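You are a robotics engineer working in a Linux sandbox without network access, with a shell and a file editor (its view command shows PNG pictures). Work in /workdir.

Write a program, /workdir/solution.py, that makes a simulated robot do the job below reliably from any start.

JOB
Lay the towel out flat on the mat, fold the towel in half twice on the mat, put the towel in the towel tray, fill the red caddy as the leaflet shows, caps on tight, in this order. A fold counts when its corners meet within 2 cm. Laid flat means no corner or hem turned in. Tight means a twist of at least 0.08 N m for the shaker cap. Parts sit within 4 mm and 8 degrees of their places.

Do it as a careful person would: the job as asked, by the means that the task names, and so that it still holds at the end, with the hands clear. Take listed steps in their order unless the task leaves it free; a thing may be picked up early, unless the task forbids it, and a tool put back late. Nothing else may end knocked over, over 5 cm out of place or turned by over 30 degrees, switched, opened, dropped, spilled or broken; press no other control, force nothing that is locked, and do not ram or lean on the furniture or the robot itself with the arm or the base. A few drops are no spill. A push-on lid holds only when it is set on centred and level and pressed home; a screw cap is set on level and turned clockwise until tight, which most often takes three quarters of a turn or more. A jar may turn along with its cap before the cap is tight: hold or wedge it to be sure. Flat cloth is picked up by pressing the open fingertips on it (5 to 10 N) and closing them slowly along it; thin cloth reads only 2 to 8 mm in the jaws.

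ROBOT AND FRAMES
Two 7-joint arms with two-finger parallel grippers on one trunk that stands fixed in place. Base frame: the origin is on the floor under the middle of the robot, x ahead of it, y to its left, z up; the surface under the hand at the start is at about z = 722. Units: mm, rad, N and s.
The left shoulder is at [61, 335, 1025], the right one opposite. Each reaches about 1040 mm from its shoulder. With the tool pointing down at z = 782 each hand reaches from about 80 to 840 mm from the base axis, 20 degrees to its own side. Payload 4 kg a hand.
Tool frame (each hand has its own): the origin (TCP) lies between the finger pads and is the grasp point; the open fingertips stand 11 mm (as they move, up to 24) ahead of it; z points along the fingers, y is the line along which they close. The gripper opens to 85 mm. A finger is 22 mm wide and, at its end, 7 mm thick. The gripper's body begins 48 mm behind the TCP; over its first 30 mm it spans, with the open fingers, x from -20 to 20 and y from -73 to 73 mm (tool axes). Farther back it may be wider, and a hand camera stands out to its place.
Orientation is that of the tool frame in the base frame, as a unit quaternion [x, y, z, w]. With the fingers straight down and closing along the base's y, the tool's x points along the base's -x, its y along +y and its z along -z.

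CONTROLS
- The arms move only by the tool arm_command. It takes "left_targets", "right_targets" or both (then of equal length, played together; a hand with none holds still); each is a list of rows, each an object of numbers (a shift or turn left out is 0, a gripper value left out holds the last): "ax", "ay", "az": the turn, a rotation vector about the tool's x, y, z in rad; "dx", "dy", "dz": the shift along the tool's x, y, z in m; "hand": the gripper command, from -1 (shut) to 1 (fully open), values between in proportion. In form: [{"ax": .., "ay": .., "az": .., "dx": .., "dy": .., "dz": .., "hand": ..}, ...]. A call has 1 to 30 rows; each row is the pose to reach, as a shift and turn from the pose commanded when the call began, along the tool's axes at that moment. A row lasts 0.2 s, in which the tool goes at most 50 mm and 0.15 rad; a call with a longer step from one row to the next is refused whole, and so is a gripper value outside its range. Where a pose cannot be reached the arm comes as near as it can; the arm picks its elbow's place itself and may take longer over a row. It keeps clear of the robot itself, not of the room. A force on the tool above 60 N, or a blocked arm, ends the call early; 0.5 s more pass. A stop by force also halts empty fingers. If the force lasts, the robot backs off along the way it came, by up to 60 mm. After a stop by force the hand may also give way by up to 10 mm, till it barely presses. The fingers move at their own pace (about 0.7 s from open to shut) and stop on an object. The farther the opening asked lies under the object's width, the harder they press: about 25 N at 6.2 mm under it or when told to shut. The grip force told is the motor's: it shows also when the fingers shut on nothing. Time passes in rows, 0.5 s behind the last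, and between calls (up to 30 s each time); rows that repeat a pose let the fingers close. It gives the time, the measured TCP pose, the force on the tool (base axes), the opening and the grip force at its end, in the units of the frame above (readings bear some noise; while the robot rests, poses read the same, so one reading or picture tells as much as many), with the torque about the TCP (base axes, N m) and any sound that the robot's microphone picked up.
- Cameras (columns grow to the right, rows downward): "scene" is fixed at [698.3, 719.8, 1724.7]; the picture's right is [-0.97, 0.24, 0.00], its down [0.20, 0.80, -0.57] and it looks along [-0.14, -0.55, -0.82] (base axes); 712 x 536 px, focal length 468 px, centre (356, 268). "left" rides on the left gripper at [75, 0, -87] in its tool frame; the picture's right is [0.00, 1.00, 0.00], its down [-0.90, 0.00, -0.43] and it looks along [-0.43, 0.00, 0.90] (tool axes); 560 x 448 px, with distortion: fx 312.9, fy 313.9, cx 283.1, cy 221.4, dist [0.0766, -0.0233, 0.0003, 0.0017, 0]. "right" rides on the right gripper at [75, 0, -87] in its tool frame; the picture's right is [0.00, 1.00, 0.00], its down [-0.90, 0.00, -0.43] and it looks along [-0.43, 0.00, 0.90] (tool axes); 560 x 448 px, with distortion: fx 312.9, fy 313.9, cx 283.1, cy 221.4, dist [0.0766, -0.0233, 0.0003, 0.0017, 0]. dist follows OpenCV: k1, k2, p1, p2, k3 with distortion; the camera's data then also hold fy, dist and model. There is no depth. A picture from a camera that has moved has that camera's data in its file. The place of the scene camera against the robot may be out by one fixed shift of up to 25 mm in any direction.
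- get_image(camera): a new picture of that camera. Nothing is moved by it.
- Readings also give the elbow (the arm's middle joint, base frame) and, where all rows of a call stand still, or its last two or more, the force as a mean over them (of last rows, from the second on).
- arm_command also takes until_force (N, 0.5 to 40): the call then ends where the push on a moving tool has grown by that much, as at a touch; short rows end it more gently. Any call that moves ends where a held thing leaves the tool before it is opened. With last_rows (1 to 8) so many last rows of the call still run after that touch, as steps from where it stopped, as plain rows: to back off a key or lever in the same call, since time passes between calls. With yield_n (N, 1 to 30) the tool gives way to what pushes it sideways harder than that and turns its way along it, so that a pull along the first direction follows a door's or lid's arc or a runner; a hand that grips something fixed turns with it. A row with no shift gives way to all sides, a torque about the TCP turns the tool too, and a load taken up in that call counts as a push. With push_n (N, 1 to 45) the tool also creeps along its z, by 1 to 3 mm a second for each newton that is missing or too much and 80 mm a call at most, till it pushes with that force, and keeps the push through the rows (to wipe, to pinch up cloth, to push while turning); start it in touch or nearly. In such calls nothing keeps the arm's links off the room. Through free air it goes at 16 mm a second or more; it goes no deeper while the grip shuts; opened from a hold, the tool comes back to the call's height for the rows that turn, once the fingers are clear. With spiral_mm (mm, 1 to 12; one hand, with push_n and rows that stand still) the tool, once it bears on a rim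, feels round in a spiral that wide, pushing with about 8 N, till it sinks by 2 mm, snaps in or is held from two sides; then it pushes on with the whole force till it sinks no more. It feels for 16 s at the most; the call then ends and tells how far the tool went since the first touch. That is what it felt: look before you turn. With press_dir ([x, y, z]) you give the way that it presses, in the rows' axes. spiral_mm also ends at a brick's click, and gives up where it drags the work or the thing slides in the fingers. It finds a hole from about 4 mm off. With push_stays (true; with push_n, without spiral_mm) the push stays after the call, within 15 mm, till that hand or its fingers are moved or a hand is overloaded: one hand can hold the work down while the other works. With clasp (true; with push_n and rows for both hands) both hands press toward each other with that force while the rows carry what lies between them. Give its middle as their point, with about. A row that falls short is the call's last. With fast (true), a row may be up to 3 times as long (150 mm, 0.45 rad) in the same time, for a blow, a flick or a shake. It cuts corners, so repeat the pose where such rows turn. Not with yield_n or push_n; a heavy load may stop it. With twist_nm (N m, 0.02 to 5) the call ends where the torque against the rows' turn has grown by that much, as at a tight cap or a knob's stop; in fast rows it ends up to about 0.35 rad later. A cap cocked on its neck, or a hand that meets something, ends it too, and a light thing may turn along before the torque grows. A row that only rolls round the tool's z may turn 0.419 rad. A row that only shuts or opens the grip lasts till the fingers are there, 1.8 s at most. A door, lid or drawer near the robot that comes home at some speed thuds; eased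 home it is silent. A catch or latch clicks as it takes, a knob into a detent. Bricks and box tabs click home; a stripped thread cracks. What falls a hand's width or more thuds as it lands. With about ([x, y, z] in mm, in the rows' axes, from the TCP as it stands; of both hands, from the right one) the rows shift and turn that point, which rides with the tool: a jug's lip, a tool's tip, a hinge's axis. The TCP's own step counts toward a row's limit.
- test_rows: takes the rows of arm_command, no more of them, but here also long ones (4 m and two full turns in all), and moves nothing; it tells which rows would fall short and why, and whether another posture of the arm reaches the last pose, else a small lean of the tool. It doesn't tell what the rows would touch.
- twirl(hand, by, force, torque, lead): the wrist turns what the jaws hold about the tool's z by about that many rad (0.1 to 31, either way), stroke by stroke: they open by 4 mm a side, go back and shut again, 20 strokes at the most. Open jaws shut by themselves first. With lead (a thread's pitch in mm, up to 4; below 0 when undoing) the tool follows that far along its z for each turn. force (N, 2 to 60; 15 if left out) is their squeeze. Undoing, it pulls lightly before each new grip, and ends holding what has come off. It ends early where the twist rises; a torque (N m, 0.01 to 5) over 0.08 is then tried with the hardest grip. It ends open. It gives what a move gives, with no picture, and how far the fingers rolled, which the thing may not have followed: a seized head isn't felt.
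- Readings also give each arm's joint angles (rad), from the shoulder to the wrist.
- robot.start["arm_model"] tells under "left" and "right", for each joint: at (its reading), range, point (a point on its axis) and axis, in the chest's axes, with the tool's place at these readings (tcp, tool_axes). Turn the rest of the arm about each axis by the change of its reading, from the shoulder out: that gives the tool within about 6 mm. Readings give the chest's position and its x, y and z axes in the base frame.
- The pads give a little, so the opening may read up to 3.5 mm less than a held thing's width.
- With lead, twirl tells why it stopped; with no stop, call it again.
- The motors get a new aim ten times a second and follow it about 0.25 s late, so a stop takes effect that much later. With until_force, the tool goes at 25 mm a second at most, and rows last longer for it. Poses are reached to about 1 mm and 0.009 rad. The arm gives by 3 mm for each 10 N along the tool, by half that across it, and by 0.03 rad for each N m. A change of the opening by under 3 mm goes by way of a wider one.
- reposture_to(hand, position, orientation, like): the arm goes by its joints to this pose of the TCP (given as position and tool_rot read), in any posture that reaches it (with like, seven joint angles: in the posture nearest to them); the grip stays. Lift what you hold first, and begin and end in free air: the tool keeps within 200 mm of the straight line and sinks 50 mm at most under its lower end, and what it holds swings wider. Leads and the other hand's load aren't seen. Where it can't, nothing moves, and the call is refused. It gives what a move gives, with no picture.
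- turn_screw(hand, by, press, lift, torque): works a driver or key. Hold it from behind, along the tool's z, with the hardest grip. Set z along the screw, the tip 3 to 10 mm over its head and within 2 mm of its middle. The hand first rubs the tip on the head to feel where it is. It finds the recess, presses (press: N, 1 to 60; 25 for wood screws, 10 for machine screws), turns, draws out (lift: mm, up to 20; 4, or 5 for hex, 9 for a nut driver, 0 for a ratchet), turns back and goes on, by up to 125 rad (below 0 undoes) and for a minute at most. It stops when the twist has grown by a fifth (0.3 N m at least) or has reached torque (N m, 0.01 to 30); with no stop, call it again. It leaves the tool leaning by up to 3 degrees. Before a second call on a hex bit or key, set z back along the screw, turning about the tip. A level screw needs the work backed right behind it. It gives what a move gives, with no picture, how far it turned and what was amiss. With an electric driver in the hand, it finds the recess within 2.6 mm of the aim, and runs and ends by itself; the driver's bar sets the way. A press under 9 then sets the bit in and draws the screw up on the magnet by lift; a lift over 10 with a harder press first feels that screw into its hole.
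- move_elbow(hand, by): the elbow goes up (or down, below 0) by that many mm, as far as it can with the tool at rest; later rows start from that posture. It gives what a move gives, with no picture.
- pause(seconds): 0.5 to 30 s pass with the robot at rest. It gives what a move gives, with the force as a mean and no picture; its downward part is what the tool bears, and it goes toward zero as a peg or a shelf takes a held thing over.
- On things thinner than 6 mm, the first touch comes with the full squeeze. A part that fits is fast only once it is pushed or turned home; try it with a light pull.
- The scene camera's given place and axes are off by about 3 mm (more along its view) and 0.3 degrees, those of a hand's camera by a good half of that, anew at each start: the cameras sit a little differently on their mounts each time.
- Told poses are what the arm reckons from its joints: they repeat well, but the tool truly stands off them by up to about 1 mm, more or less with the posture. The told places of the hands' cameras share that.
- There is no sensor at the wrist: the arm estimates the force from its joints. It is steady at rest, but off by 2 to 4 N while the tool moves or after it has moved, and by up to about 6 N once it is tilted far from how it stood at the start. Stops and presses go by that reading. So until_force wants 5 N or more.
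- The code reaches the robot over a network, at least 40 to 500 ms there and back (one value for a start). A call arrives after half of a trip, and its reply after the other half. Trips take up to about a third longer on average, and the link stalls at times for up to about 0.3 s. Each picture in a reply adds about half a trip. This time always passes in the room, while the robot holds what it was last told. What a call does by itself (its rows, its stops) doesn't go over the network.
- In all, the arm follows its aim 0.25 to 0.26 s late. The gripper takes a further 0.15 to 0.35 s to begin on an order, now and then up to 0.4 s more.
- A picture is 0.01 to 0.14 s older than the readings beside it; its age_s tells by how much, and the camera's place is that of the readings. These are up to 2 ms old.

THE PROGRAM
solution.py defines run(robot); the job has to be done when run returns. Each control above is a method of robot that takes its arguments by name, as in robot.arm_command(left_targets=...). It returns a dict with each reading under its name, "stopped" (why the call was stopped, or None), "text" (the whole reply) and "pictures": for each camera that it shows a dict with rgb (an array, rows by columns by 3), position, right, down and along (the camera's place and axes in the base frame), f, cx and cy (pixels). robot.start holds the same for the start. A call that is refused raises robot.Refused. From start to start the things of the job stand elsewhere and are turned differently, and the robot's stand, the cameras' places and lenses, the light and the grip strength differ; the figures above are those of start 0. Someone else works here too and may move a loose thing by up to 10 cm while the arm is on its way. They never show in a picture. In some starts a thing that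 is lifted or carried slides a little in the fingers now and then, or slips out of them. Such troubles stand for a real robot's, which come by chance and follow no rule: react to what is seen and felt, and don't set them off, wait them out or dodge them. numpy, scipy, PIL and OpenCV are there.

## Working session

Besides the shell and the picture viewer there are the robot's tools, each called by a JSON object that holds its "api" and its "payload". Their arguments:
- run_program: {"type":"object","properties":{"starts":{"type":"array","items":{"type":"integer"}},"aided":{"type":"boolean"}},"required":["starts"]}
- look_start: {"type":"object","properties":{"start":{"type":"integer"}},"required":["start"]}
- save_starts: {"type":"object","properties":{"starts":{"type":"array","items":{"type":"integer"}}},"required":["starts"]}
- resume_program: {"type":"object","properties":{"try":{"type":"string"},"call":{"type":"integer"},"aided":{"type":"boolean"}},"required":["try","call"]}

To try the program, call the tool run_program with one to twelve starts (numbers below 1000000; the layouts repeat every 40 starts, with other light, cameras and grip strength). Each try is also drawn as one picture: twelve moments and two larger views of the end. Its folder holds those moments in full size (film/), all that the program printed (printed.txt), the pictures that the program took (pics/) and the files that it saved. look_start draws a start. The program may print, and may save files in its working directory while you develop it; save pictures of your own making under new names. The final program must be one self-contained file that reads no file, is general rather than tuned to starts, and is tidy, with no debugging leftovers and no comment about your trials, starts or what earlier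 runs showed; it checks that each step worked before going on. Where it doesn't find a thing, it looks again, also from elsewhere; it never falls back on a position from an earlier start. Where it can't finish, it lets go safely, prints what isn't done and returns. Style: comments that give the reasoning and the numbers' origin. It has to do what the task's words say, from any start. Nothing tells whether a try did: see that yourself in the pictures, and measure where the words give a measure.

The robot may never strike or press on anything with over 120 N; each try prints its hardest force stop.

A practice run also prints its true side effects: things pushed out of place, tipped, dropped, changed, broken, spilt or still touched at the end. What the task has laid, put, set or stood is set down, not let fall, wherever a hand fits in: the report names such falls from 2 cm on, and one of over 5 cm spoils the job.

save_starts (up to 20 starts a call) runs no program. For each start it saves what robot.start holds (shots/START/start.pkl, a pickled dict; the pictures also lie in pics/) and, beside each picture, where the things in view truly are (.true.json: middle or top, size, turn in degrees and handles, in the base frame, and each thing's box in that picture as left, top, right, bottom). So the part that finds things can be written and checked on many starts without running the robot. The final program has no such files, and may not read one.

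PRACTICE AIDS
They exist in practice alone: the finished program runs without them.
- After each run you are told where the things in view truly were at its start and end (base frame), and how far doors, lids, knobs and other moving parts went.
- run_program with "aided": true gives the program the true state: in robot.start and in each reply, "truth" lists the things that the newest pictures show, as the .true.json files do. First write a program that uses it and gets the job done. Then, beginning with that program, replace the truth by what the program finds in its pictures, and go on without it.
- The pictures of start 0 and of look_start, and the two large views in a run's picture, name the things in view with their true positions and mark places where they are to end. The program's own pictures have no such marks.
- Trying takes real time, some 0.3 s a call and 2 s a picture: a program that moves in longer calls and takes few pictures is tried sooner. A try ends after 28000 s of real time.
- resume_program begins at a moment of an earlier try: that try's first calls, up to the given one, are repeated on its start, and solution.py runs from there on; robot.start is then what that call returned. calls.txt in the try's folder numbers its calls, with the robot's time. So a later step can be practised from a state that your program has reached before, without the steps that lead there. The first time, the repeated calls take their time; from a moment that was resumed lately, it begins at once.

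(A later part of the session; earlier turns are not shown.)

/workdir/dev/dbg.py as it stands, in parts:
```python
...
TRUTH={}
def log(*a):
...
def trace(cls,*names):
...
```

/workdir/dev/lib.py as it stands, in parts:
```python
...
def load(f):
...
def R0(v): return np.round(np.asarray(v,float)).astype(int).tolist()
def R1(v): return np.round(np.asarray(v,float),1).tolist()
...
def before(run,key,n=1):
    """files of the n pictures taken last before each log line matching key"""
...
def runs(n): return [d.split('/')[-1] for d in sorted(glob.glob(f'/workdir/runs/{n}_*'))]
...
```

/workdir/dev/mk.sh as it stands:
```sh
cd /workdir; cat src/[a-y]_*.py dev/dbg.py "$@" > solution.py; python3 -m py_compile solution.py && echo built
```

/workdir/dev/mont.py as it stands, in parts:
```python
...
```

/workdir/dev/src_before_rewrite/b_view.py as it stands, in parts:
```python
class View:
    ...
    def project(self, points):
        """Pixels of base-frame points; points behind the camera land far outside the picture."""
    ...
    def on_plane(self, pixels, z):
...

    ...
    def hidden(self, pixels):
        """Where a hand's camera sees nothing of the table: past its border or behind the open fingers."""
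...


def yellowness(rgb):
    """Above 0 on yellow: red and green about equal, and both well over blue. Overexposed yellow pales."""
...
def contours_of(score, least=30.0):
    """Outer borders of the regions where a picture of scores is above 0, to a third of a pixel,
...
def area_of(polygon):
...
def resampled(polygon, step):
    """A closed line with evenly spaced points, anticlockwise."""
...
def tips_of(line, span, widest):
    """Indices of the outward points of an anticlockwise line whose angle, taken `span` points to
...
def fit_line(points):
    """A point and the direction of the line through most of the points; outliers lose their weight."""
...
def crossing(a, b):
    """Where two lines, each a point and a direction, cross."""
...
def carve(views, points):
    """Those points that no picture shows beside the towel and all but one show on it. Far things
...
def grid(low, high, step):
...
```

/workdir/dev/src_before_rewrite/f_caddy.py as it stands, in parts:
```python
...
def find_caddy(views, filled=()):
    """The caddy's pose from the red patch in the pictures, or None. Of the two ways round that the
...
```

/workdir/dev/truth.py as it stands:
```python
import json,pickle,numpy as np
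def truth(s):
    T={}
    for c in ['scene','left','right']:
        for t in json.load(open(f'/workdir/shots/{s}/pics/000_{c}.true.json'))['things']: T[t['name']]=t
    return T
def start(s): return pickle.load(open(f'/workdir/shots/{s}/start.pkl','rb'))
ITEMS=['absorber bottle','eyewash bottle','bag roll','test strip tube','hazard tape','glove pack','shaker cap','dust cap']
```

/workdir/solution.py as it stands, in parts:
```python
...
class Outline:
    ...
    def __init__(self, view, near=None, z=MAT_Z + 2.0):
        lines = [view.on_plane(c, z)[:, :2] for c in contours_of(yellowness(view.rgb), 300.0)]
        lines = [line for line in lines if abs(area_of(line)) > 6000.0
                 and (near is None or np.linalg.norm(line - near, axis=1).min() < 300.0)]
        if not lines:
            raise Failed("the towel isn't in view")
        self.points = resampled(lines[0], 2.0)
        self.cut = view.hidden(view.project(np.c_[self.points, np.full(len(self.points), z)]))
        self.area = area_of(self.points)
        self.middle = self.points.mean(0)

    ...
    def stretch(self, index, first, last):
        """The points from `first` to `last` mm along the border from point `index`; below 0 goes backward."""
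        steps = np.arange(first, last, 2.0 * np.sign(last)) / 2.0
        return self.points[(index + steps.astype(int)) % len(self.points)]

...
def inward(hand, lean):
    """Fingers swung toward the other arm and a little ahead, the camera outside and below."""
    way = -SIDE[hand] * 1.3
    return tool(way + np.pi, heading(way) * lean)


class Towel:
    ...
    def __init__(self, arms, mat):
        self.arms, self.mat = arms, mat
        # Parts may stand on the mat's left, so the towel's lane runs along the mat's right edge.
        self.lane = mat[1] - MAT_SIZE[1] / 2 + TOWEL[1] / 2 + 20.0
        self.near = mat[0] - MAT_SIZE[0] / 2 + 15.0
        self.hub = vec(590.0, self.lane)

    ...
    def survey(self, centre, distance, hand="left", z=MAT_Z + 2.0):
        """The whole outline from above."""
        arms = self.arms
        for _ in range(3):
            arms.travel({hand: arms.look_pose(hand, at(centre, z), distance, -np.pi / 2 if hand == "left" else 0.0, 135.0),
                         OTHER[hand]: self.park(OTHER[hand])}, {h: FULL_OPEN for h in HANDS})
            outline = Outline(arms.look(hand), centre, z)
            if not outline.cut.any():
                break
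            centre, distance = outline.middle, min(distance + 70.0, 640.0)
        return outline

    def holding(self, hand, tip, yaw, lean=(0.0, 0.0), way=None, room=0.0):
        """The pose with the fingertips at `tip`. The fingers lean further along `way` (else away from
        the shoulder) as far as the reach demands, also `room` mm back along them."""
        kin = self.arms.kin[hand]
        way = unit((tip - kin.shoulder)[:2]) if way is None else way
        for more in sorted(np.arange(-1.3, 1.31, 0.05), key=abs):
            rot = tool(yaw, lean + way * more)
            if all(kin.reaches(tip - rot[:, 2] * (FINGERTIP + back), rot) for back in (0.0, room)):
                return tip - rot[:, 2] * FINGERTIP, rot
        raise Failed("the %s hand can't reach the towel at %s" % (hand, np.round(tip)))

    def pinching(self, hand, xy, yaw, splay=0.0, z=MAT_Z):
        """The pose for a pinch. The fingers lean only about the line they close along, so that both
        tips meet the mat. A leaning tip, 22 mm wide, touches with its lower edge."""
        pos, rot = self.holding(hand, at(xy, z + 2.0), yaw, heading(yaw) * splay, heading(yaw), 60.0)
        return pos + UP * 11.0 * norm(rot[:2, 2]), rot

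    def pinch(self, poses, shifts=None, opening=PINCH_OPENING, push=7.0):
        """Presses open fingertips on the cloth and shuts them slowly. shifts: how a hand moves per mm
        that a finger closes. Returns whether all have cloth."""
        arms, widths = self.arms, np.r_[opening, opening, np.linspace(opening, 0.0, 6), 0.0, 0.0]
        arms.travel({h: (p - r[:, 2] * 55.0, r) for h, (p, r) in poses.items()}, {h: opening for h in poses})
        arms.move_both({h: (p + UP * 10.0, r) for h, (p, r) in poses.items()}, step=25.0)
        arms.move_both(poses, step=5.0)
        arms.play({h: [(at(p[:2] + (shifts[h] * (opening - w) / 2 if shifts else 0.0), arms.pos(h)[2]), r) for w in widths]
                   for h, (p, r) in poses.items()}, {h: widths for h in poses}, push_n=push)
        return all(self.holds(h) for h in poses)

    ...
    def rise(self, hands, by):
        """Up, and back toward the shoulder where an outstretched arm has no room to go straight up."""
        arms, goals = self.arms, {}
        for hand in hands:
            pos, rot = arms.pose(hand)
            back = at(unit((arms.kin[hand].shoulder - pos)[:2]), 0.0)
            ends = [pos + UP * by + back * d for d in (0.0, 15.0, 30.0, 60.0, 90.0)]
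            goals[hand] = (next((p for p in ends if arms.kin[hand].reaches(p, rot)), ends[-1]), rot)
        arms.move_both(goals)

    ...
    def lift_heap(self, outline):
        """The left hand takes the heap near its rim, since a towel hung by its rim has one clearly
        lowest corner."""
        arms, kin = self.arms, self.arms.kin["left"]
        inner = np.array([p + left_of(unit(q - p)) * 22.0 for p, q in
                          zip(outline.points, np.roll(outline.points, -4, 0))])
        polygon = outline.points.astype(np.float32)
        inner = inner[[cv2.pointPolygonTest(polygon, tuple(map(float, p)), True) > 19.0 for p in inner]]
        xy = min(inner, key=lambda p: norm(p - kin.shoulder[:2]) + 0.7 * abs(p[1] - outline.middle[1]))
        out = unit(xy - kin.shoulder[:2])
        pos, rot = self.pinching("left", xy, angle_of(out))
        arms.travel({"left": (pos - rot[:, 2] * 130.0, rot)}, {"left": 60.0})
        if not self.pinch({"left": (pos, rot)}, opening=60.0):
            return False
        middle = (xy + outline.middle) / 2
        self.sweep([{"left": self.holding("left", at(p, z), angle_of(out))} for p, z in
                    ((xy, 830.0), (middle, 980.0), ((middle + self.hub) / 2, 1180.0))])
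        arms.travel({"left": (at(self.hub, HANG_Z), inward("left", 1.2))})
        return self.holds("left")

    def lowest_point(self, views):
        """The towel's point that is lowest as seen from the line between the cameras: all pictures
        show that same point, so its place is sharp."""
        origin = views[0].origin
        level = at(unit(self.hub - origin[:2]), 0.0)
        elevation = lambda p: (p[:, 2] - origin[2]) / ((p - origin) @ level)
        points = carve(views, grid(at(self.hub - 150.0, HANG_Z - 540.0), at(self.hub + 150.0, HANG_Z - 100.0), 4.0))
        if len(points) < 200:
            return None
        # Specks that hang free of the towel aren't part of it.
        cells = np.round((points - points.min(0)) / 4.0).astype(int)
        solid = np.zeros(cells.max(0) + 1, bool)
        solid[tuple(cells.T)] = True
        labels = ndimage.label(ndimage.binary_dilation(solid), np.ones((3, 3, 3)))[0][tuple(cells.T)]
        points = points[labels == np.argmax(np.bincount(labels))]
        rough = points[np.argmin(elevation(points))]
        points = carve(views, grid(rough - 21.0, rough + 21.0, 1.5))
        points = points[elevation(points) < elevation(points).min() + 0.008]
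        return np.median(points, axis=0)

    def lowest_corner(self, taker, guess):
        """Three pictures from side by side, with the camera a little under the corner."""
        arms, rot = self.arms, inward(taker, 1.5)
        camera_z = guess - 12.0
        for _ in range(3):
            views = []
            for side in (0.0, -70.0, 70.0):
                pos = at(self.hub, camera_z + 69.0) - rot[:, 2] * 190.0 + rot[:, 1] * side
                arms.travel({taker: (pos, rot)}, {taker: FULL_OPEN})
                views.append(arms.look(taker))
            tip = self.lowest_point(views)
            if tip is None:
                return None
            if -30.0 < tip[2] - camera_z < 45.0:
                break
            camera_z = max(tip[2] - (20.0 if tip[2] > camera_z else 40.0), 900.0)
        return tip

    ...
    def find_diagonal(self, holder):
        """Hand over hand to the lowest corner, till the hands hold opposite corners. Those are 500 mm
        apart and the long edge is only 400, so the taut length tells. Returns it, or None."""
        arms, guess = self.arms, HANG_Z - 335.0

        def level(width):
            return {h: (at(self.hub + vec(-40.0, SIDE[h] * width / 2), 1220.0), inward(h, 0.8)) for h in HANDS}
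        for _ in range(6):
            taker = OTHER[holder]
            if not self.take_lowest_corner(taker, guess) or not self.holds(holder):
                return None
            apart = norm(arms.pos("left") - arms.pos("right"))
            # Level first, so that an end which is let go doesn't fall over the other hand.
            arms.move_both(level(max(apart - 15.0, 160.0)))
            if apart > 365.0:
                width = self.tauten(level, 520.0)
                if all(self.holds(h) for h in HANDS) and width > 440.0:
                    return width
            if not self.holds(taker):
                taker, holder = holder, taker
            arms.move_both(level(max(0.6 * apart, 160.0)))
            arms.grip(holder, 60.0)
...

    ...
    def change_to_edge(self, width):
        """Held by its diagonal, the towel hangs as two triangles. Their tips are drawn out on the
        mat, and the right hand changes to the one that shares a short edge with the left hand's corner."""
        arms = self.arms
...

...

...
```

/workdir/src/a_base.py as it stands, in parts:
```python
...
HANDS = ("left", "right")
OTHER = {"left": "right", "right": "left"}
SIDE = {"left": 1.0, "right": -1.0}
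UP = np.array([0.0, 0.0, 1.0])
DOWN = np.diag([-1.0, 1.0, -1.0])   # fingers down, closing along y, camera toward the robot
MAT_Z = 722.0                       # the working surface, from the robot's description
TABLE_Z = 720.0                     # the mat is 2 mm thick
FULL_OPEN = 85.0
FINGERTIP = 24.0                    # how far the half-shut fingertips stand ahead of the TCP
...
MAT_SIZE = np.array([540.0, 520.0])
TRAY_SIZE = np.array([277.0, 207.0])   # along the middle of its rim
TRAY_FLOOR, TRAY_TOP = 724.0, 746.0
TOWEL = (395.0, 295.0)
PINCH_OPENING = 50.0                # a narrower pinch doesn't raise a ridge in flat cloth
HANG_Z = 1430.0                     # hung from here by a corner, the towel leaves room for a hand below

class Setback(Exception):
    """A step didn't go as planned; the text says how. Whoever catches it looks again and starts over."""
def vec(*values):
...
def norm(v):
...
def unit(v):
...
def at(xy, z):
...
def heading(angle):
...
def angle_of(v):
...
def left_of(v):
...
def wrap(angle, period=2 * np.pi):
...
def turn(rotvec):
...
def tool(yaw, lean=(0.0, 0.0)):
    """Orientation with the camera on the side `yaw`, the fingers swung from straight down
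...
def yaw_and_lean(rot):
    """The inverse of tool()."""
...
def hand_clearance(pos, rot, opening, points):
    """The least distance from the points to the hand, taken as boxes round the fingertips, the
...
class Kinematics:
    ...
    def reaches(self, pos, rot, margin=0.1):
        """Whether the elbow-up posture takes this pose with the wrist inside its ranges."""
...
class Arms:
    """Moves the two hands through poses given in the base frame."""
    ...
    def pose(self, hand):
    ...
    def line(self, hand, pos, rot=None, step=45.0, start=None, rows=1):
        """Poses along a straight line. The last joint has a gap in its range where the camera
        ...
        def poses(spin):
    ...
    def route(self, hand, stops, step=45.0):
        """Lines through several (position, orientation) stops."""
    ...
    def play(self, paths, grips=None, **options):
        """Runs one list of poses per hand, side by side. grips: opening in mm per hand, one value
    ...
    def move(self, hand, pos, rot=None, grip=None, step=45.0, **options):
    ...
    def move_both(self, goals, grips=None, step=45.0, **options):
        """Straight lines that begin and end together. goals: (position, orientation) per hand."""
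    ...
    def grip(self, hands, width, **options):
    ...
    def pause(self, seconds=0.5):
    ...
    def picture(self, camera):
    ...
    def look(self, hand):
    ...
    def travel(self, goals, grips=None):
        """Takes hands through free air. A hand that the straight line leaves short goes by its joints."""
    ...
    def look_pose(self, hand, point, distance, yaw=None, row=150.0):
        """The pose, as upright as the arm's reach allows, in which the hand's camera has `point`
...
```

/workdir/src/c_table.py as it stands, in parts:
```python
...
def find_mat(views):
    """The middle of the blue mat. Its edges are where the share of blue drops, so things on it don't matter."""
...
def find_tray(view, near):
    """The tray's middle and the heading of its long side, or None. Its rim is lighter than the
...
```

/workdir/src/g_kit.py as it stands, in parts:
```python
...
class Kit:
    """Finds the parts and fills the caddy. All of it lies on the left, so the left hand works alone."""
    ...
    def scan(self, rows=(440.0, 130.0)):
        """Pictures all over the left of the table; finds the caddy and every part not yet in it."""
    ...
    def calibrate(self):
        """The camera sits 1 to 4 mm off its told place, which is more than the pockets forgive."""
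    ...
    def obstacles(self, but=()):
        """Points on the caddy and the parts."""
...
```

```bash
cd /workdir && cat > src/d_towel.py <<'E'


class Outline:
    """The towel's border as one picture shows it, anticlockwise with a point every 2 mm."""

    def __init__(self, view, near=None, z=MAT_Z + 2.0):
        lines = [view.on_plane(c, z)[:, :2] for c in contours_of(yellowness(view.rgb), 300.0)]
        # The roll of hazard tape is yellow too, but covers less than half of this area.
        lines = [line for line in lines if abs(area_of(line)) > 6000.0
                 and (near is None or np.linalg.norm(line - near, axis=1).min() < 300.0)]
        if not lines:
            raise Setback("the towel isn't in view")
        self.points = resampled(lines[0], 2.0)
        self.cut = view.hidden(view.project(np.c_[self.points, np.full(len(self.points), z)]))
        self.area = area_of(self.points)
        self.middle = self.points.mean(0)

    def tips(self):
        return [i for i in tips_of(self.points, 12, 2.25) if not self.cut[i]]

    def stretch(self, index, first, last):
        """The points from `first` to `last` mm along the border from point `index`; below 0 goes backward."""
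        steps = np.arange(first, last, 2.0 * np.sign(last)) / 2.0
        return self.points[(index + steps.astype(int)) % len(self.points)]

    @functools.cached_property
    def marks(self):
        """Indices of the points farthest out toward the corners of the smallest enclosing rectangle."""
        along = np.radians(cv2.minAreaRect(self.points.astype(np.float32))[2])
        return [int(np.argmax(self.points @ heading(along + np.pi / 4 + k * np.pi / 2))) for k in range(4)]

    @functools.cached_property
    def quad(self):
        """The corners at which the lines along the four sides cross."""
        count, lines = len(self.points), []
        for a, b in zip(self.marks, np.roll(self.marks, -1)):
            lines.append(fit_line(self.points[np.arange(a + 6, a + max((b - a) % count - 6, 12)) % count]))
        return np.array([crossing(lines[k - 1], lines[k]) for k in range(4)])

    def side(self, way, corners=None):
        """The two corners, anticlockwise, of the side that faces `way`."""
        corners = self.quad if corners is None else corners
        return max(zip(corners, np.roll(corners, -1, 0)), key=lambda ends: -left_of(unit(ends[1] - ends[0])) @ way)

    def size(self):
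        """The lengths of the two sides along x and of the two along y."""
        return [[norm(np.subtract(*self.side(way * sign))) for sign in (1.0, -1.0)] for way in (LEFT, AHEAD)]

    def flaw(self, way):
        """The widest gap between the quad and the border on the half that faces `way`. A corner or a
        hem that is turned in leaves one."""
        frame = resampled(np.repeat(self.quad, 3, 0), 3.0)
        frame = np.vstack([frame, self.quad])
        frame = frame[(frame - self.middle) @ way > 0.0]
        return float(np.linalg.norm(frame[:, None] - self.points, axis=2).min(1).max())

    def mismatch(self, way, depth, width):
        """How far the corners of a towel that is folded toward `way` lie apart at the most. Folded
        truly it is `depth` deep and `width` wide. A layer that reaches further does so at the other's
        cost, so that counts twice."""
        a, b = self.side(way)
        along = unit(b - a)
        across, deep = (self.points - (a + b) / 2) @ along, (self.points - a) @ left_of(along)
        sideways = max(np.ptp(across[deep > 0.7 * depth]) - width, 0.0) if deep.max() > 0.8 * depth else depth
        return max(float(np.hypot(2.0 * (deep[across * sign > 0.25 * width].max(initial=0.0) - depth), sideways))
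                   for sign in (1.0, -1.0))


def inward(hand, lean):
    """Fingers swung toward the other arm and a little ahead, the camera outside and below."""
    way = -SIDE[hand] * 1.3
    return tool(way + np.pi, heading(way) * lean)


class Cloth:
    """What the hands do with cloth, wherever it lies."""

    def __init__(self, arms):
        self.arms = arms

    def tip(self, hand):
        pos, rot = self.arms.pose(hand)
        return pos + rot[:, 2] * FINGERTIP

    def holds(self, hand):
        return 0.25 < self.arms.width(hand) < 25.0      # empty jaws read 0, a single layer about 1.5 mm

    def check_hold(self, hands):
        for hand in hands:
            if not self.holds(hand):
                raise Setback("the %s hand doesn't hold the towel" % hand)

    def holding(self, hand, tip, yaw, lean=(0.0, 0.0), way=None, room=0.0):
        """The pose with the fingertips' lower edge at `tip`; they are 22 mm wide. The fingers lean further
        along `way` (else away from the shoulder) as far as the reach demands, also `room` mm back along them."""
        kin = self.arms.kin[hand]
        way = unit((tip - kin.shoulder)[:2]) if way is None else way
        for more in sorted(np.arange(-1.3, 1.31, 0.05), key=abs):
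            rot = tool(yaw, lean + way * more)
            pos = tip + UP * 11.0 * abs(rot[2, 0]) - rot[:, 2] * FINGERTIP
            if all(kin.reaches(pos - rot[:, 2] * back, rot) for back in (0.0, room)):
                return pos, rot
        raise Setback("the %s hand can't reach the towel at %s" % (hand, np.round(tip)))

    def pinching(self, hand, xy, yaw, splay=0.0, z=MAT_Z):
        """The pose for a pinch. The fingers lean only about the line they close along, so that both
        tips meet the mat."""
        return self.holding(hand, at(xy, z + 2.0), yaw, heading(yaw) * splay, heading(yaw), 60.0)

    def pinch(self, poses, shifts=None, opening=PINCH_OPENING, push=7.0):
        """Presses open fingertips on the cloth and shuts them slowly. shifts: how a hand moves per mm
        that a finger closes."""
        arms, widths = self.arms, np.r_[opening, opening, np.linspace(opening, 0.0, 6), 0.0, 0.0]
        arms.travel({h: (p - r[:, 2] * 55.0, r) for h, (p, r) in poses.items()}, {h: opening for h in poses})
        if not arms.move_both({h: (p + UP * 10.0, r) for h, (p, r) in poses.items()}, step=5.0, until_force=14.0):
            raise Setback("the fingers met something hard above the towel")
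        arms.move_both(poses, step=5.0)
        arms.play({h: [(at(p[:2] + (shifts[h] * (opening - w) / 2 if shifts else 0.0), arms.pos(h)[2]), r) for w in widths]
                   for h, (p, r) in poses.items()}, {h: widths for h in poses}, push_n=push)
        self.check_hold(poses)

    def unpinch(self, shifts, slack):
        """The pinch backward: pressing on, the fingers spread the gathered cloth again and draw it
        `slack` mm further."""
        arms, opening = self.arms, PINCH_OPENING + 4.0
        widths = np.r_[0.0, 0.0, 0.0, np.linspace(0.0, opening, 6), opening, opening]
        arms.play({h: [(arms.pos(h) + at(shift, 0.0) * w * (0.5 + slack / opening), arms.pose(h)[1]) for w in widths]
                   for h, shift in shifts.items()}, {h: widths for h in shifts}, push_n=5.0)

    def rise(self, hands, by):
        """Up, and back toward the shoulder where an outstretched arm has no room to go straight up."""
        arms, goals = self.arms, {}
        for hand in hands:
            pos, rot = arms.pose(hand)
            back = at(unit((arms.kin[hand].shoulder - pos)[:2]), 0.0)
            ends = [pos + UP * by + back * d for d in (0.0, 15.0, 30.0, 60.0, 90.0)]
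            goals[hand] = (next((p for p in ends if arms.kin[hand].reaches(p, rot)), ends[-1]), rot)
        arms.move_both(goals)

    def sweep(self, stations, step=35.0):
        """The hands through stations (each a pose per hand) without a halt, in step, holding the towel."""
        arms, paths = self.arms, {h: [] for h in stations[0]}
        for station in stations:
            starts = {h: path[-1] if path else arms.pose(h) for h, path in paths.items()}
            rows = max(len(arms.line(h, *station[h], step, starts[h])) for h in paths)
            for h in paths:
                paths[h] += arms.line(h, *station[h], step, starts[h], rows)
        if not arms.play(paths) and any(norm(arms.pos(h) - path[-1][0]) > 8.0 for h, path in paths.items()):
            raise Setback("the arms stopped short with the towel")
        self.check_hold(paths)

    def lay_down(self, end, way, hang, drag, floor=MAT_Z, last=4.0, clear=0.0, leans=None):
        """Lifts the held edge till the towel hangs `hang` mm long, and lays it down traveling along `way`,
        so that the middle between the fingertips ends at `end`, `last` mm up. The first `drag` mm draw
        the lower edge out behind, where it would else curl under."""
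        centre = (self.tip("left") + self.tip("right"))[:2] / 2
        half = self.tip("left")[:2] - centre
        spin = wrap(angle_of(left_of(way)) - angle_of(half), np.pi)
        grasps = {h: yaw_and_lean(self.arms.pose(h)[1]) for h in HANDS}

        def station(xy, z, share=1.0):
            spun = turn(UP * spin * share)[:2, :2]
            return {h: self.holding(h, at(xy + spun @ half * SIDE[h], floor + z), yaw + spin * share,
                                    leans[h] if leans else spun @ lean) for h, (yaw, lean) in grasps.items()}
        first = end - way * (hang + drag)
        self.sweep([station(centre, hang + 35.0 + clear, 0.0)], 30.0)
        self.sweep([station((centre + first) / 2, hang + 45.0 + clear, 0.5), station(first, hang + 35.0 + clear)], 30.0)
        self.sweep([station(first + way * 10.0, hang + 15.0), station(first + way * 45.0, hang - 25.0),
                    station(end - way * 70.0, 45.0), station(end - way * 25.0, last + 10.0)], 25.0)
        self.sweep([station(end - way * 12.0, last + 4.0), station(end, last)], 8.0)

    def release(self, way, opening=44.0):
        """Opens while going on along `way`, so that the rear finger stays put and pushes no layer back."""
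        arms, widths = self.arms, np.linspace(0.0, opening, 5)
        arms.play({h: [(arms.pos(h) + at(way * w / 2, w / 10), arms.pose(h)[1]) for w in widths] for h in HANDS},
                  {h: widths for h in HANDS})
        self.rise(HANDS, 90.0)


class Towel(Cloth):
    """Spreads, folds and stows the towel with both hands."""

    def __init__(self, arms, mat):
        super().__init__(arms)
        self.mat = mat
        # Parts may stand on the mat's left, so the towel's lane runs along the mat's right edge.
        self.lane = mat[1] - MAT_SIZE[1] / 2 + TOWEL[1] / 2 + 20.0
        # Nearer than this the hands would crowd the trunk.
        self.near = max(mat[0] - MAT_SIZE[0] / 2 + 15.0, 317.0)
        self.hub = vec(590.0, self.lane)    # where both arms reach high and low
        self.tried = []

    def park(self, hand):
        return vec(430.0, self.lane + SIDE[hand] * 380.0, 1080.0), tool(0.0)

    def survey(self, centre, distance, hand="left", z=MAT_Z + 2.0):
        """The whole outline from above."""
        arms = self.arms
        for _ in range(3):
            # From the side the left camera has the towel's length across its picture.
            yaw = 0.0 if hand == "right" else -np.pi / 2 if centre[1] < self.mat[1] else None
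            arms.travel({hand: arms.look_pose(hand, at(centre, z), distance, yaw, 135.0),
                         OTHER[hand]: self.park(OTHER[hand])}, {h: FULL_OPEN for h in HANDS})
            outline = Outline(arms.look(hand), centre, z)
            if not outline.cut.any():
                break
            centre, distance = outline.middle, min(distance + 70.0, 640.0)
        return outline

    def put_down(self):
        """Lowers what the hands hold onto the near part of the lane and lets go."""
        arms, spot = self.arms, vec(self.near + 130.0, self.lane - 20.0)
        holders = [h for h in HANDS if self.holds(h)]
        for hand in HANDS:
            if hand not in holders:
                if arms.pos(hand)[2] < 850.0:
                    self.rise([hand], 120.0)
                arms.travel({hand: self.park(hand)}, {hand: FULL_OPEN})
        if not holders:
            return
        if min(arms.pos(h)[2] for h in holders) > MAT_Z + 90.0:
            half = np.clip(norm(arms.pos("left") - arms.pos("right")) / 2 - 10.0, 80.0, 170.0) * (len(holders) - 1)
            for xy, z in ((spot + AHEAD * 130.0, max(arms.pos(holders[0])[2] - 200.0, 900.0)), (spot, MAT_Z + 70.0)):
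                arms.travel({h: (at(xy + LEFT * SIDE[h] * half, z), inward(h, 0.5)) for h in holders})
        arms.grip(holders, 60.0)
        self.rise(holders, 130.0)

    # From a heap to a towel held by a short edge.

    def lift_heap(self, outline, obstacles, floor=MAT_Z):
        """The left hand takes the heap near its rim, since a towel hung by its rim has one clearly
        lowest corner. Places where it has missed before count as worse."""
        arms, shoulder = self.arms, self.arms.kin["left"].shoulder[:2]
        inner = [p + left_of(unit(q - p)) * 22.0 for p, q in zip(outline.points[::4], np.roll(outline.points, -4, 0)[::4])]
        polygon = outline.points.astype(np.float32)
        inner = [p for p in inner if cv2.pointPolygonTest(polygon, tuple(map(float, p)), True) > 19.0] or [outline.middle]

        def cost(xy):
            nearest = np.linalg.norm(obstacles[:, :2] - xy, axis=1).min(initial=1e3)
            return (norm(xy - shoulder) + 0.7 * abs(xy[1] - outline.middle[1]) + 3.0 * max(70.0 - nearest, 0.0)
                    + sum(200.0 for p in self.tried if norm(p - xy) < 45.0))
        for xy, aside in itertools.product(sorted(inner, key=cost), (0.0, 0.7, -0.7)):
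            yaw = angle_of(xy - shoulder) + aside
            try:
                pos, rot = self.pinching("left", xy, yaw, z=floor)
            except Setback:
                continue
            if all(hand_clearance(pos - rot[:, 2] * back, rot, 60.0, obstacles) > 8.0 for back in (0.0, 40.0, 80.0)):
                break
        else:
            raise Setback("the hand has no room at the towel")
        self.tried.append(xy)
        arms.travel({"left": (pos - rot[:, 2] * 130.0, rot)}, {"left": 60.0})
        self.pinch({"left": (pos, rot)}, opening=60.0)
        # Up over the heap's middle, so that the towel peels off and sweeps over nothing beside it.
        middle = (xy + outline.middle) / 2
        self.sweep([{"left": self.holding("left", at(p, z), yaw)} for p, z in
                    ((xy, 830.0), (middle, 980.0), (0.75 * middle + 0.25 * self.hub, 1180.0))])
        arms.travel({"left": (at(self.hub, HANG_Z), inward("left", 1.2))})
        self.check_hold(["left"])

    def lowest_point(self, views):
        """The towel's point that is lowest as seen from the line between the cameras: all pictures
        show that same point, so its place is sharp."""
        origin = views[0].origin
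        level = at(unit(self.hub - origin[:2]), 0.0)

        def elevation(points):
            return (points[:, 2] - origin[2]) / ((points - origin) @ level)
        points = carve(views, grid(at(self.hub - 150.0, HANG_Z - 540.0), at(self.hub + 150.0, HANG_Z - 100.0), 4.0))
        if len(points) < 200:
            raise Setback("the hanging towel isn't in view")
        # Specks that hang free of the towel aren't part of it.
        cells = np.round((points - points.min(0)) / 4.0).astype(int)
        solid = np.zeros(cells.max(0) + 1, bool)
        solid[tuple(cells.T)] = True
        labels = ndimage.label(ndimage.binary_dilation(solid), np.ones((3, 3, 3)))[0][tuple(cells.T)]
        points = points[labels == np.argmax(np.bincount(labels))]
        rough = points[np.argmin(elevation(points))]
        points = np.vstack([rough, carve(views, grid(rough - 21.0, rough + 21.0, 1.5))])
        return np.median(points[elevation(points) < elevation(points).min() + 0.008], axis=0)

    def lowest_corner(self, taker, guess):
        """Three pictures from side by side, with the camera a little under the corner."""
        arms, rot = self.arms, inward(taker, 1.5)
        camera_z = guess - 12.0
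        for _ in range(3):
            views = []
            for side in (0.0, -70.0, 70.0):
                pos = at(self.hub, camera_z + 69.0) - rot[:, 2] * 190.0 + rot[:, 1] * side
                arms.travel({taker: (pos, rot)}, {taker: FULL_OPEN})
                views.append(arms.look(taker))
            tip = self.lowest_point(views)
            if -30.0 < tip[2] - camera_z < 45.0:
                break
            camera_z = max(tip[2] - (20.0 if tip[2] > camera_z else 40.0), 900.0)
        return tip

    def take_lowest_corner(self, taker, guess):
        arms, rot = self.arms, inward(taker, 1.5)
        for attempt in range(3):
            tip = self.lowest_corner(taker, guess)
            guess = tip[2]
            goal = tip + UP * (14.0 + 4.0 * attempt) + rot[:, 2] * 3.0
            arms.play({taker: arms.route(taker, [(goal - rot[:, 2] * 100.0, rot), (goal, rot)], 30.0)})
            arms.grip(taker, 0.0)
            if self.holds(taker):
                return
            arms.move(taker, goal - rot[:, 2] * 100.0, grip=FULL_OPEN)
        raise Setback("the fingers missed the towel's lowest corner")

    def find_diagonal(self):
        """Hand over hand to the lowest corner, till the hands hold opposite corners. Those are 500 mm
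        apart and the long edge is only 400, so the taut length tells. Returns a width just short of it."""
        arms, holder, guess = self.arms, "left", HANG_Z - 335.0

        def level(width):
            return {h: (at(self.hub + vec(-40.0, SIDE[h] * width / 2), 1220.0), inward(h, 0.8)) for h in HANDS}
        for _ in range(6):
            taker = OTHER[holder]
            self.take_lowest_corner(taker, guess)
            apart = norm(arms.pos("left") - arms.pos("right"))
            # Level first, so that an end which is let go doesn't fall over the other hand.
            arms.move_both(level(max(apart - 15.0, 160.0)))
            if apart > 365.0 and all(self.holds(h) for h in HANDS):
                arms.move_both(level(520.0), step=7.0, until_force=6.0)
                width = norm(arms.pos("left") - arms.pos("right")) - 7.0
                if all(self.holds(h) for h in HANDS) and width > 440.0:
                    return width
            if not self.holds(taker):
                taker, holder = holder, taker
            arms.move_both(level(max(0.6 * apart, 160.0)))
            arms.grip(holder, 60.0)
            arms.travel({holder: (at(self.hub + vec(-60.0, SIDE[holder] * 280.0), 1120.0), inward(holder, 1.2)),
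                         taker: (at(self.hub, HANG_Z), inward(taker, 1.2))})
            holder, guess = taker, HANG_Z - 418.0
            self.check_hold([holder])
        raise Setback("the hands didn't get to opposite corners")

    def corner_grasp(self, hand, tip, along, inside):
        """A pinch beside a corner, closing along the edge. The inner finger stays put while the outer
        one gathers the corner, so the edge between the hands isn't strained."""
        xy = tip + (along + inside) * CORNER_INSET + along * (PINCH_OPENING / 2 - 4.0)
        return self.pinching(hand, xy, angle_of(along * -SIDE[hand]) - np.pi / 2)

    def change_to_edge(self, width):
        """Held by its diagonal, the towel hangs as two triangles. Their tips are drawn out on the
        mat, and the right hand changes to the one that shares a short edge with the left hand's corner."""
        arms = self.arms
        y, x = self.lane - 20.0, max(self.mat[0] - 200.0, 380.0)

        def held(x, left, right):
            return {h: (vec(x, y + SIDE[h] * width / 2, z), inward(h, 0.5)) for h, z in zip(HANDS, (left, right))}
        self.sweep([held(x + 250.0, 1000.0, 1000.0)], 45.0)
        self.sweep([held(x + 215.0, 945.0, 945.0), held(x + 60.0, 850.0, 830.0), held(x, 840.0, 795.0)], 30.0)
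        arms.grip("right", 50.0)
        self.rise(["right"], 130.0)
        # In a 295 x 395 mm towel that corner lies 177 mm along the diagonal and 236 mm off it.
        expected = vec(x + 160.0, y + width / 2 - 165.0)
        arms.travel({"right": arms.look_pose("right", at(expected, MAT_Z), 300.0, 0.5)}, {"right": FULL_OPEN})
        outline = Outline(arms.look("right"), expected)
        tips = [i for i in outline.tips() if norm(outline.points[i] - expected) < 110.0]
        if not tips:
            raise Setback("the towel's third corner isn't in view")
        index = max(tips, key=lambda i: outline.points[i] @ vec(0.85, 0.5))
        along = fit_line(outline.stretch(index, 10.0, 70.0))[1]
        self.pinch({"right": self.corner_grasp("right", outline.points[index], along, left_of(along))}, {"right": along})
        arms.move("right", (arms.pos("right") + arms.pos("left")) / 2 + vec(40.0, -70.0, 60.0))

    # Laying it flat.

    def draw_flat(self, way, width, first=False):
        """Hangs the towel by the held short edge and draws it over the mat, away from the robot (way 1)
        or toward it (-1): the held edge leads, and the drag straightens the rest. At the first pass the
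        left hand has its corner by the very tip, taken in the air, and only lets go."""
        arms = self.arms
        pinched, drag, y = (["right"], 0.0, self.lane + 20.0) if first else (HANDS, 60.0, self.lane)
        hang = TOWEL[0]
        end = self.near + (hang - CORNER_INSET if way > 0 else CORNER_INSET)
        land, middle = end - way * drag, float(np.clip(end - way * 400.0, 380.0, 620.0))

        def held(x, z, width, leans=None):
            return {h: self.holding(h, vec(x, y + SIDE[h] * width / 2, MAT_Z + z), 0.0 if h in pinched else 1.4,
                                    leans[h] if leans else AHEAD * 0.3 * (z > 100.0),
                                    AHEAD if h in pinched and z < 100.0 else None) for h in HANDS}
        leans = {h: yaw_and_lean(rot)[1] for h, (_, rot) in held(end, 3.0, width + 60.0).items()}
        self.sweep([held(middle, 250.0, width - 12.0), held(middle, hang + 35.0, width)], 45.0)
        self.sweep([held(land - way * (hang + 60.0 - drag), hang + 5.0, width)], 30.0)
        self.sweep([held(land - way * (hang - 5.0 - drag), hang - 90.0, width),
                    held(land - way * 70.0, 55.0, width, leans), held(land, 26.0, width, leans)], 30.0)
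        # Landing inward lays the tips that stick out of the pinches outward.
        self.sweep([held(land, 13.0, width - 10.0, leans), held(land, 3.0, width - 24.0, leans)], 8.0)
        if first:
            arms.grip("left", 50.0)
        self.unpinch({h: LEFT * SIDE[h] for h in pinched}, 15.0)
        if drag:    # the pressed fingertips draw out what has turned under at the held edge
            arms.play({h: arms.line(h, arms.pos(h) + at(AHEAD * way * drag, 0.0), step=20.0) for h in HANDS}, push_n=5.0)
        self.rise(HANDS, 110.0)

    def take_edge(self, outline, way):
        """Pinches both corners of the far (way 1) or near (-1) edge."""
        right, left = outline.side(AHEAD * way, outline.points[outline.marks])[::int(way)]
        if norm(left - right) < TOWEL[1] - 40.0:    # any nearer, and the hands would meet
            raise Setback("the towel's edge is turned in too far")
        along = unit(left - right)
        inside = left_of(along) * way
        self.pinch({"right": self.corner_grasp("right", right, along, inside),
                    "left": self.corner_grasp("left", left, -along, inside)}, {"right": along, "left": -along})
        self.rise(HANDS, 120.0)

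    def lay_flat(self):
        """From the hanging heap to a flat towel; returns its outline. The end that hangs free comes out
        clean, so each further pass holds the end that is clean already."""
        self.change_to_edge(self.find_diagonal())
        way = 1.0
        self.draw_flat(way, 208.0, first=True)      # the short edge less what the two grips have gathered
        for passes_left in range(5, -1, -1):
            outline = self.survey(vec(self.near + TOWEL[0] / 2, self.lane), 480.0)
            (length, width), flaws = np.min(outline.size(), 1), {w: outline.flaw(AHEAD * w) for w in (1.0, -1.0)}
            if length > TOWEL[0] - 9.0 and width > TOWEL[1] - 9.0 and max(flaws.values()) < 8.0:
                return outline
            if not passes_left or width < TOWEL[1] - 30.0 or outline.area < 0.8 * np.prod(TOWEL):
                raise Setback("the towel doesn't lie flat")
            way = min(flaws, key=lambda w: flaws[w] + 6.0 * (w == way))
            self.take_edge(outline, way)
            self.draw_flat(way, norm(self.tip("left") - self.tip("right")) - 2.0)

    # Folding.

    def lift_middle(self, outline, left, opening, inset, splay, push):
        """Each hand pinches the middle of a side (the left hand that which faces `left`), and the fold
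        line rises as a ridge. Lifted, the two halves hang side by side and their corners meet by themselves."""
        ends = {h: np.mean(outline.side(left * SIDE[h]), 0) for h in HANDS}
        out = {h: unit(ends[h] - ends[OTHER[h]]) for h in HANDS}
        self.pinch({h: self.pinching(h, ends[h] - out[h] * inset, angle_of(out[h]), -splay) for h in HANDS},
                   opening=opening, push=push)
        self.settle(HANDS)

    def settle(self, hands):
        """Jaws that read over 10.5 mm are jammed on a flat patch of the top layer, and the layers in the
        ridge under it are loose. A little twist buckles that patch."""
        arms = self.arms
        jammed = [h for h in hands if arms.width(h) > 10.5]
        if jammed:
            arms.play({h: [(arms.pos(h) + UP * 3.0, arms.pose(h)[1] @ turn(UP * roll)) for roll in
                           (0.1, 0.2, 0.3, 0.18, 0.06, -0.06, -0.18, -0.3, -0.2, -0.1, 0.0)] for h in jammed})

    def fold_twice(self, flat, tolerance):
        """First along x, then along y, so that all four corners end at the near left. Returns the outline."""
        length, width = np.mean(flat.size(), 1)
        # A pinch gathers half its opening of each hanging half, and a fold's round takes 2 mm per layer.
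        x, y = max(self.near + 65.0, 390.0), self.mat[1] - 35.0
        self.lift_middle(flat, LEFT, PINCH_OPENING, 14.0, 0.0, 7.0)
        self.lay_down(vec(x + 175.0, self.lane), AHEAD, 175.0, 75.0)
        self.release(AHEAD)
        once = self.survey(vec(x + length / 4, self.lane), 380.0)
        if once.mismatch(AHEAD, length / 2 - 2.0, width) > tolerance:
            raise Setback("the corners don't meet after the first fold")
        # The hands work one behind the other, 145 mm apart, so they splay.
        self.lift_middle(once, -AHEAD, 60.0, 26.0, 0.22, self.push2)
        self.lay_down(vec(x + length / 4, y - 120.0), -LEFT, 120.0, 75.0)
        self.release(-LEFT)
        twice = self.survey(vec(x + length / 4, y - width / 4), 330.0)
        if twice.mismatch(-LEFT, width / 2 - 4.0, length / 2 - 2.0) > tolerance:
            raise Setback("the corners don't meet after the second fold")
        return twice

    # Into the tray.

    def clamp(self, hand, outline, opening, depth, splay):
        """Takes a near corner of the folded towel from both sides. The fingers close across the diagonal
        and start on the mat, so that they get under all four layers."""
        left, right = outline.side(-AHEAD)
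        along = unit(right - left) * SIDE[hand]
        diagonal = unit(along + left_of(unit(right - left)))
        xy = (left if hand == "left" else right) + diagonal * depth
        self.pinch({hand: self.pinching(hand, xy, angle_of(diagonal), splay)}, None, opening, 8.0)
        self.settle([hand])
        return along, diagonal

    def stow(self, folded, tray):
        """Carries the towel by its near edge. The left hand has all four corners in its jaws, so they
        can't shift while the layers bend."""
        arms = self.arms
        along, diagonal = self.clamp("left", folded, FULL_OPEN - 1.0, 28.0, 0.0)
        # The hand leans out of the other's way, and gives back the cloth that it has drawn in.
        self.sweep([{"left": self.holding("left", self.tip("left") + at(along * 12.0, 4.0), angle_of(diagonal), diagonal * 0.6)}])
        self.clamp("right", self.resight(folded), 70.0, 17.0, 0.25)
        closer = unit(self.tip("left") - self.tip("right")) * 4.0
        arms.move_both({h: (arms.pos(h) - closer * SIDE[h] + UP * 10.0, arms.pose(h)[1]) for h in HANDS})
        way = -heading(tray[1])
        self.lay_down(tray[0] + way * 75.0, way, 180.0, 55.0, TRAY_FLOOR, 8.0, 20.0,
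                      {h: -way * 0.2 + left_of(way) * SIDE[h] * 0.55 for h in HANDS})
        self.release(way * 0.3, 50.0)
        return self.survey(tray[0], 400.0, "right", TRAY_FLOOR + 4.0)

    def resight(self, folded):
        """The outline with its near right corner where the right camera now shows it."""
        arms, corner = self.arms, folded.side(-AHEAD)[1]
        arms.travel({"right": arms.look_pose("right", at(corner, MAT_Z), 230.0, np.pi / 4)}, {"right": FULL_OPEN})
        points = Outline(arms.look("right"), corner, MAT_Z + 6.0).points
        points = points[np.linalg.norm(points - corner, axis=1) < 45.0]
        if not len(points):
            raise Setback("the folded towel has shifted")
        moved = copy.copy(folded)
        out = unit(corner - folded.middle)
        moved.quad = folded.quad + points[np.argmax(points @ out)] + out * 3.0 - corner
        return moved
E
python3 - <<'E'
import re
p='/workdir/src/a_base.py'; s=open(p).read()
s=s.replace("UP = np.array([0.0, 0.0, 1.0])\n","UP = np.array([0.0, 0.0, 1.0])\nAHEAD, LEFT = np.array([1.0, 0.0]), np.array([0.0, 1.0])\n")
s=s.replace("TRAY_SIZE = np.array([277.0, 207.0])","TRAY_SIZE = np.array([280.0, 210.0])")
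s=s.replace("HANG_Z =","CORNER_INSET = 13.0                 # a fingertip this far inside an edge lies wholly on the cloth\nHANG_Z =")
open(p,'w').write(s)
E
cat > dev/tdbg.py <<'E'
import traceback
trace(Towel,'lift_heap','find_diagonal','change_to_edge','draw_flat','take_edge','lift_middle','clamp','put_down','lay_down')
trace(Kit,'set_aside','calibrate')
def own(): return np.array(TRUTH['towel']['own_corners'])
def state():
    C=own(); d=sorted(norm(C[i]-C[j]) for i in range(4) for j in range(i)); e=sorted(norm((C[i]-C[j])[:2]) for i in range(4) for j in range(i))
    return 'd3',R0(d),'d2',R0([e[1],e[-1]]),TRUTH['towel']['lies_open'],round(TRUTH['towel']['top_z']-722)
_sv=Towel.survey
def _survey(self,centre,distance,*a,**k):
    o=_sv(self,centre,distance,*a,**k)
    if distance==480.0: log('R flat',R0(np.ravel(o.size())),R0([o.flaw(AHEAD),o.flaw(-AHEAD)]),round(o.area/120000,3),*state()[4:],'err',R0([np.linalg.norm(o.quad-c[:2],axis=1).min() for c in own()]))
    else: log('R seen',int(distance),R0(np.ravel(o.size())),*state())
    return o
Towel.survey=_survey
_mm=Outline.mismatch
def _mis(self,way,depth,width):
    r=_mm(self,way,depth,width); log('R mis',round(r),R0([depth,width])); return r
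Outline.mismatch=_mis
_st=Towel.settle
def _settle(self,hands):
    w=[self.arms.width(h) for h in hands]; _st(self,hands); log('R w',w,[self.arms.width(h) for h in hands] if max(w)>10.5 else '')
Towel.settle=_settle
def setup(robot):
    A=Arms(robot); views=[]
    for x in (420,720):
        A.travel({'left':A.look_pose('left',vec(x,330,MAT_Z),540,0.0),'right':A.look_pose('right',vec(x,-170,MAT_Z),540,0.0)})
        views+=[A.look(h) for h in HANDS]
    mat=find_mat(views); T=Towel(A,mat); K=Kit(A,mat)
    K.caddy=find_caddy(views)
    near=mat+vec(-90,-395); A.travel({'right':A.look_pose('right',at(near,TRAY_TOP),520,0.0,135.0)}); tray=find_tray(A.look('right'),near+(30,-20))
    log('R tray',tray and (R0(tray[0]-near),round(tray[1],2)))
    A.travel({'right':T.park('right')})
    if K.caddy is None: K.scan()
    if K.caddy is not None: K.calibrate()
    return A,T,K,Outline(views[2],z=735.0).middle,(near,0.0)
def run(robot):
    try: body(robot)
    except Exception: log('R EXC',traceback.format_exc()[-300:].replace('\n','|'))
def resumed(robot):
    s=dict(robot.start); s.update(robot.pause(seconds=0.5)); s['pictures']={}
    for h in HANDS+('scene',):
        r=robot.get_image(camera=h); s['pictures'][h]=r['pictures'][h]
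        for t in r.get('truth') or []: TRUTH[t['name']]=t
    robot.start=s; A=Arms(robot); return A,Towel(A,vec(*TRUTH['mat']['top'][:2]))
def variant():
    k=int(open('/workdir/dev/counter.txt').read()); open('/workdir/dev/counter.txt','w').write(str(k+1)); return k
E
cat > dev/e20.py <<'E'
def body(robot):
    A,T,K,heap,tray=setup(robot)
    seed=int(robot.start['pictures']['scene']['position'][0]*10); Towel.push2=(9.0,16.0)[seed%2]; log('R mat',R0(T.mat),'push',T.push2)
    for k in range(3):
        try:
            T.lift_heap(T.survey(heap,420.0,z=735.0),np.zeros((0,3)))
            T.stow(T.fold_twice(T.lay_flat(),60.0),tray); return
        except Setback as e:
            log('R SETBACK',e); T.put_down(); heap=vec(T.near+190,T.lane)
E
bash dev/mk.sh dev/tdbg.py dev/e20.py; cd dev; python3 - <<'E'
from lib import *
# offline check of the flatness measure on earlier survey pictures
import time
for r in runs('022')[:6]:
    L=[l for l in open(f'/workdir/runs/{r}/log.txt') if l.startswith('R flat')]
    for f,l in zip(before(r,'^R flat'),L):
        o=Outline(load(f)); print(r[9:],l[7:60].strip().replace(', ',','),'|',R0(np.ravel(o.size())),R1([o.flaw(AHEAD),o.flaw(-AHEAD)]))
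E
```

```text
built
0 first2 [1,2,2,3] [291,295,383,384] 0.937 0.97 1 | [383, 382, 291, 294] [3.6, 1.7]
0 v3 w-1 [1,2,3,2] [292,294,393,393] 0.958 0.97 7 | [391, 392, 291, 293] [4.2, 2.2]
0 v0 w1 [3,1,3,5] [287,296,386,392] 0.942 0.98 14 | [385, 391, 286, 295] [5.9, 3.5]
0 v1 w-1 [4,3,4,4] [293,295,389,391] 0.955 1.0 7 | [389, 389, 293, 294] [3.5, 4.3]
1 first0 [1,1,3,2] [285,290,384,388] 0.928 0.98 1 | [384, 388, 286, 289] [4.8, 3.3]
1 v0 w-1 [2,1,3,1] [288,293,387,387] 0.936 0.98 9 | [386, 387, 293, 288] [1.9, 3.2]
1 v1 w1 [2,2,4,5] [292,295,382,391] 0.942 0.99 12 | [381, 391, 292, 294] [5.3, 2.0]
10 first1 [2,2,4,7] [289,294,386,386] 0.936 0.98 1 | [385, 386, 289, 293] [7.3, 3.4]
10 v0 w-1 [3,7,6,1] [288,294,387,390] 0.939 0.97 1 | [386, 389, 294, 287] [6.0, 7.3]
10 v1 w1 [2,2,5,4] [293,296,389,391] 0.957 1.0 8 e | [390, 389, 296, 292] [4.9, 2.4]
10 v2 w-1 [3,9,2,1] [294,295,390,392] 0.956 1.0 10 | [389, 391, 294, 294] [2.4, 9.2]
10 v3 w1 [3,7,2,1] [292,296,395,396] 0.966 1.0 6 e | [395, 394, 292, 295] [2.4, 6.8]
18 first1 [4,3,1,2] [246,252,389,392] 0.812 0.85 2 | [391, 388, 245, 251] [8.2, 2.9]
18 v3 w-1 [5,2,2,4] [239,252,393,397] 0.804 0.84 2 | [395, 392, 239, 251] [7.7, 5.4]
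18 v0 w1 [3,6,3,5] [227,257,388,398] 0.79 0.83 19 | [386, 396, 227, 256] [4.5, 6.1]
18 v1 w-1 [7,4,2,9] [232,262,340,371] 0.732 0.76 3 | [370, 339, 232, 261] [18.3, 9.5]
18 v2 w1 [11,6,10,19] [231,258,350,354] 0.707 0.74 | [352, 350, 231, 257] [19.6, 9.5]
18 v3 w-1 [8,3,3,2] [231,251,388,393] 0.784 0.82 2 | [392, 387, 231, 250] [7.8, 3.6]
18 v0 w1 [29,11,5,9] [215,263,372,397] 0.739 0.77 | [370, 395, 215, 261] [28.5, 10.6]
20 first2 [3,2,1,8] [286,295,376,386] 0.921 0.97 1 | [375, 386, 286, 294] [8.6, 1.4]
20 v1 w-1 [1,4,5,3] [292,293,368,372] 0.913 0.96 2 | [366, 372, 293, 291] [6.2, 17.7]
20 v2 w1 [4,4,4,14] [289,298,378,396] 0.939 0.98 1 | [395, 378, 288, 297] [14.5, 4.1]
20 v3 w-1 [3,2,4,3] [292,292,390,394] 0.954 1.0 9 | [393, 390, 291, 291] [3.7, 3.2]
```

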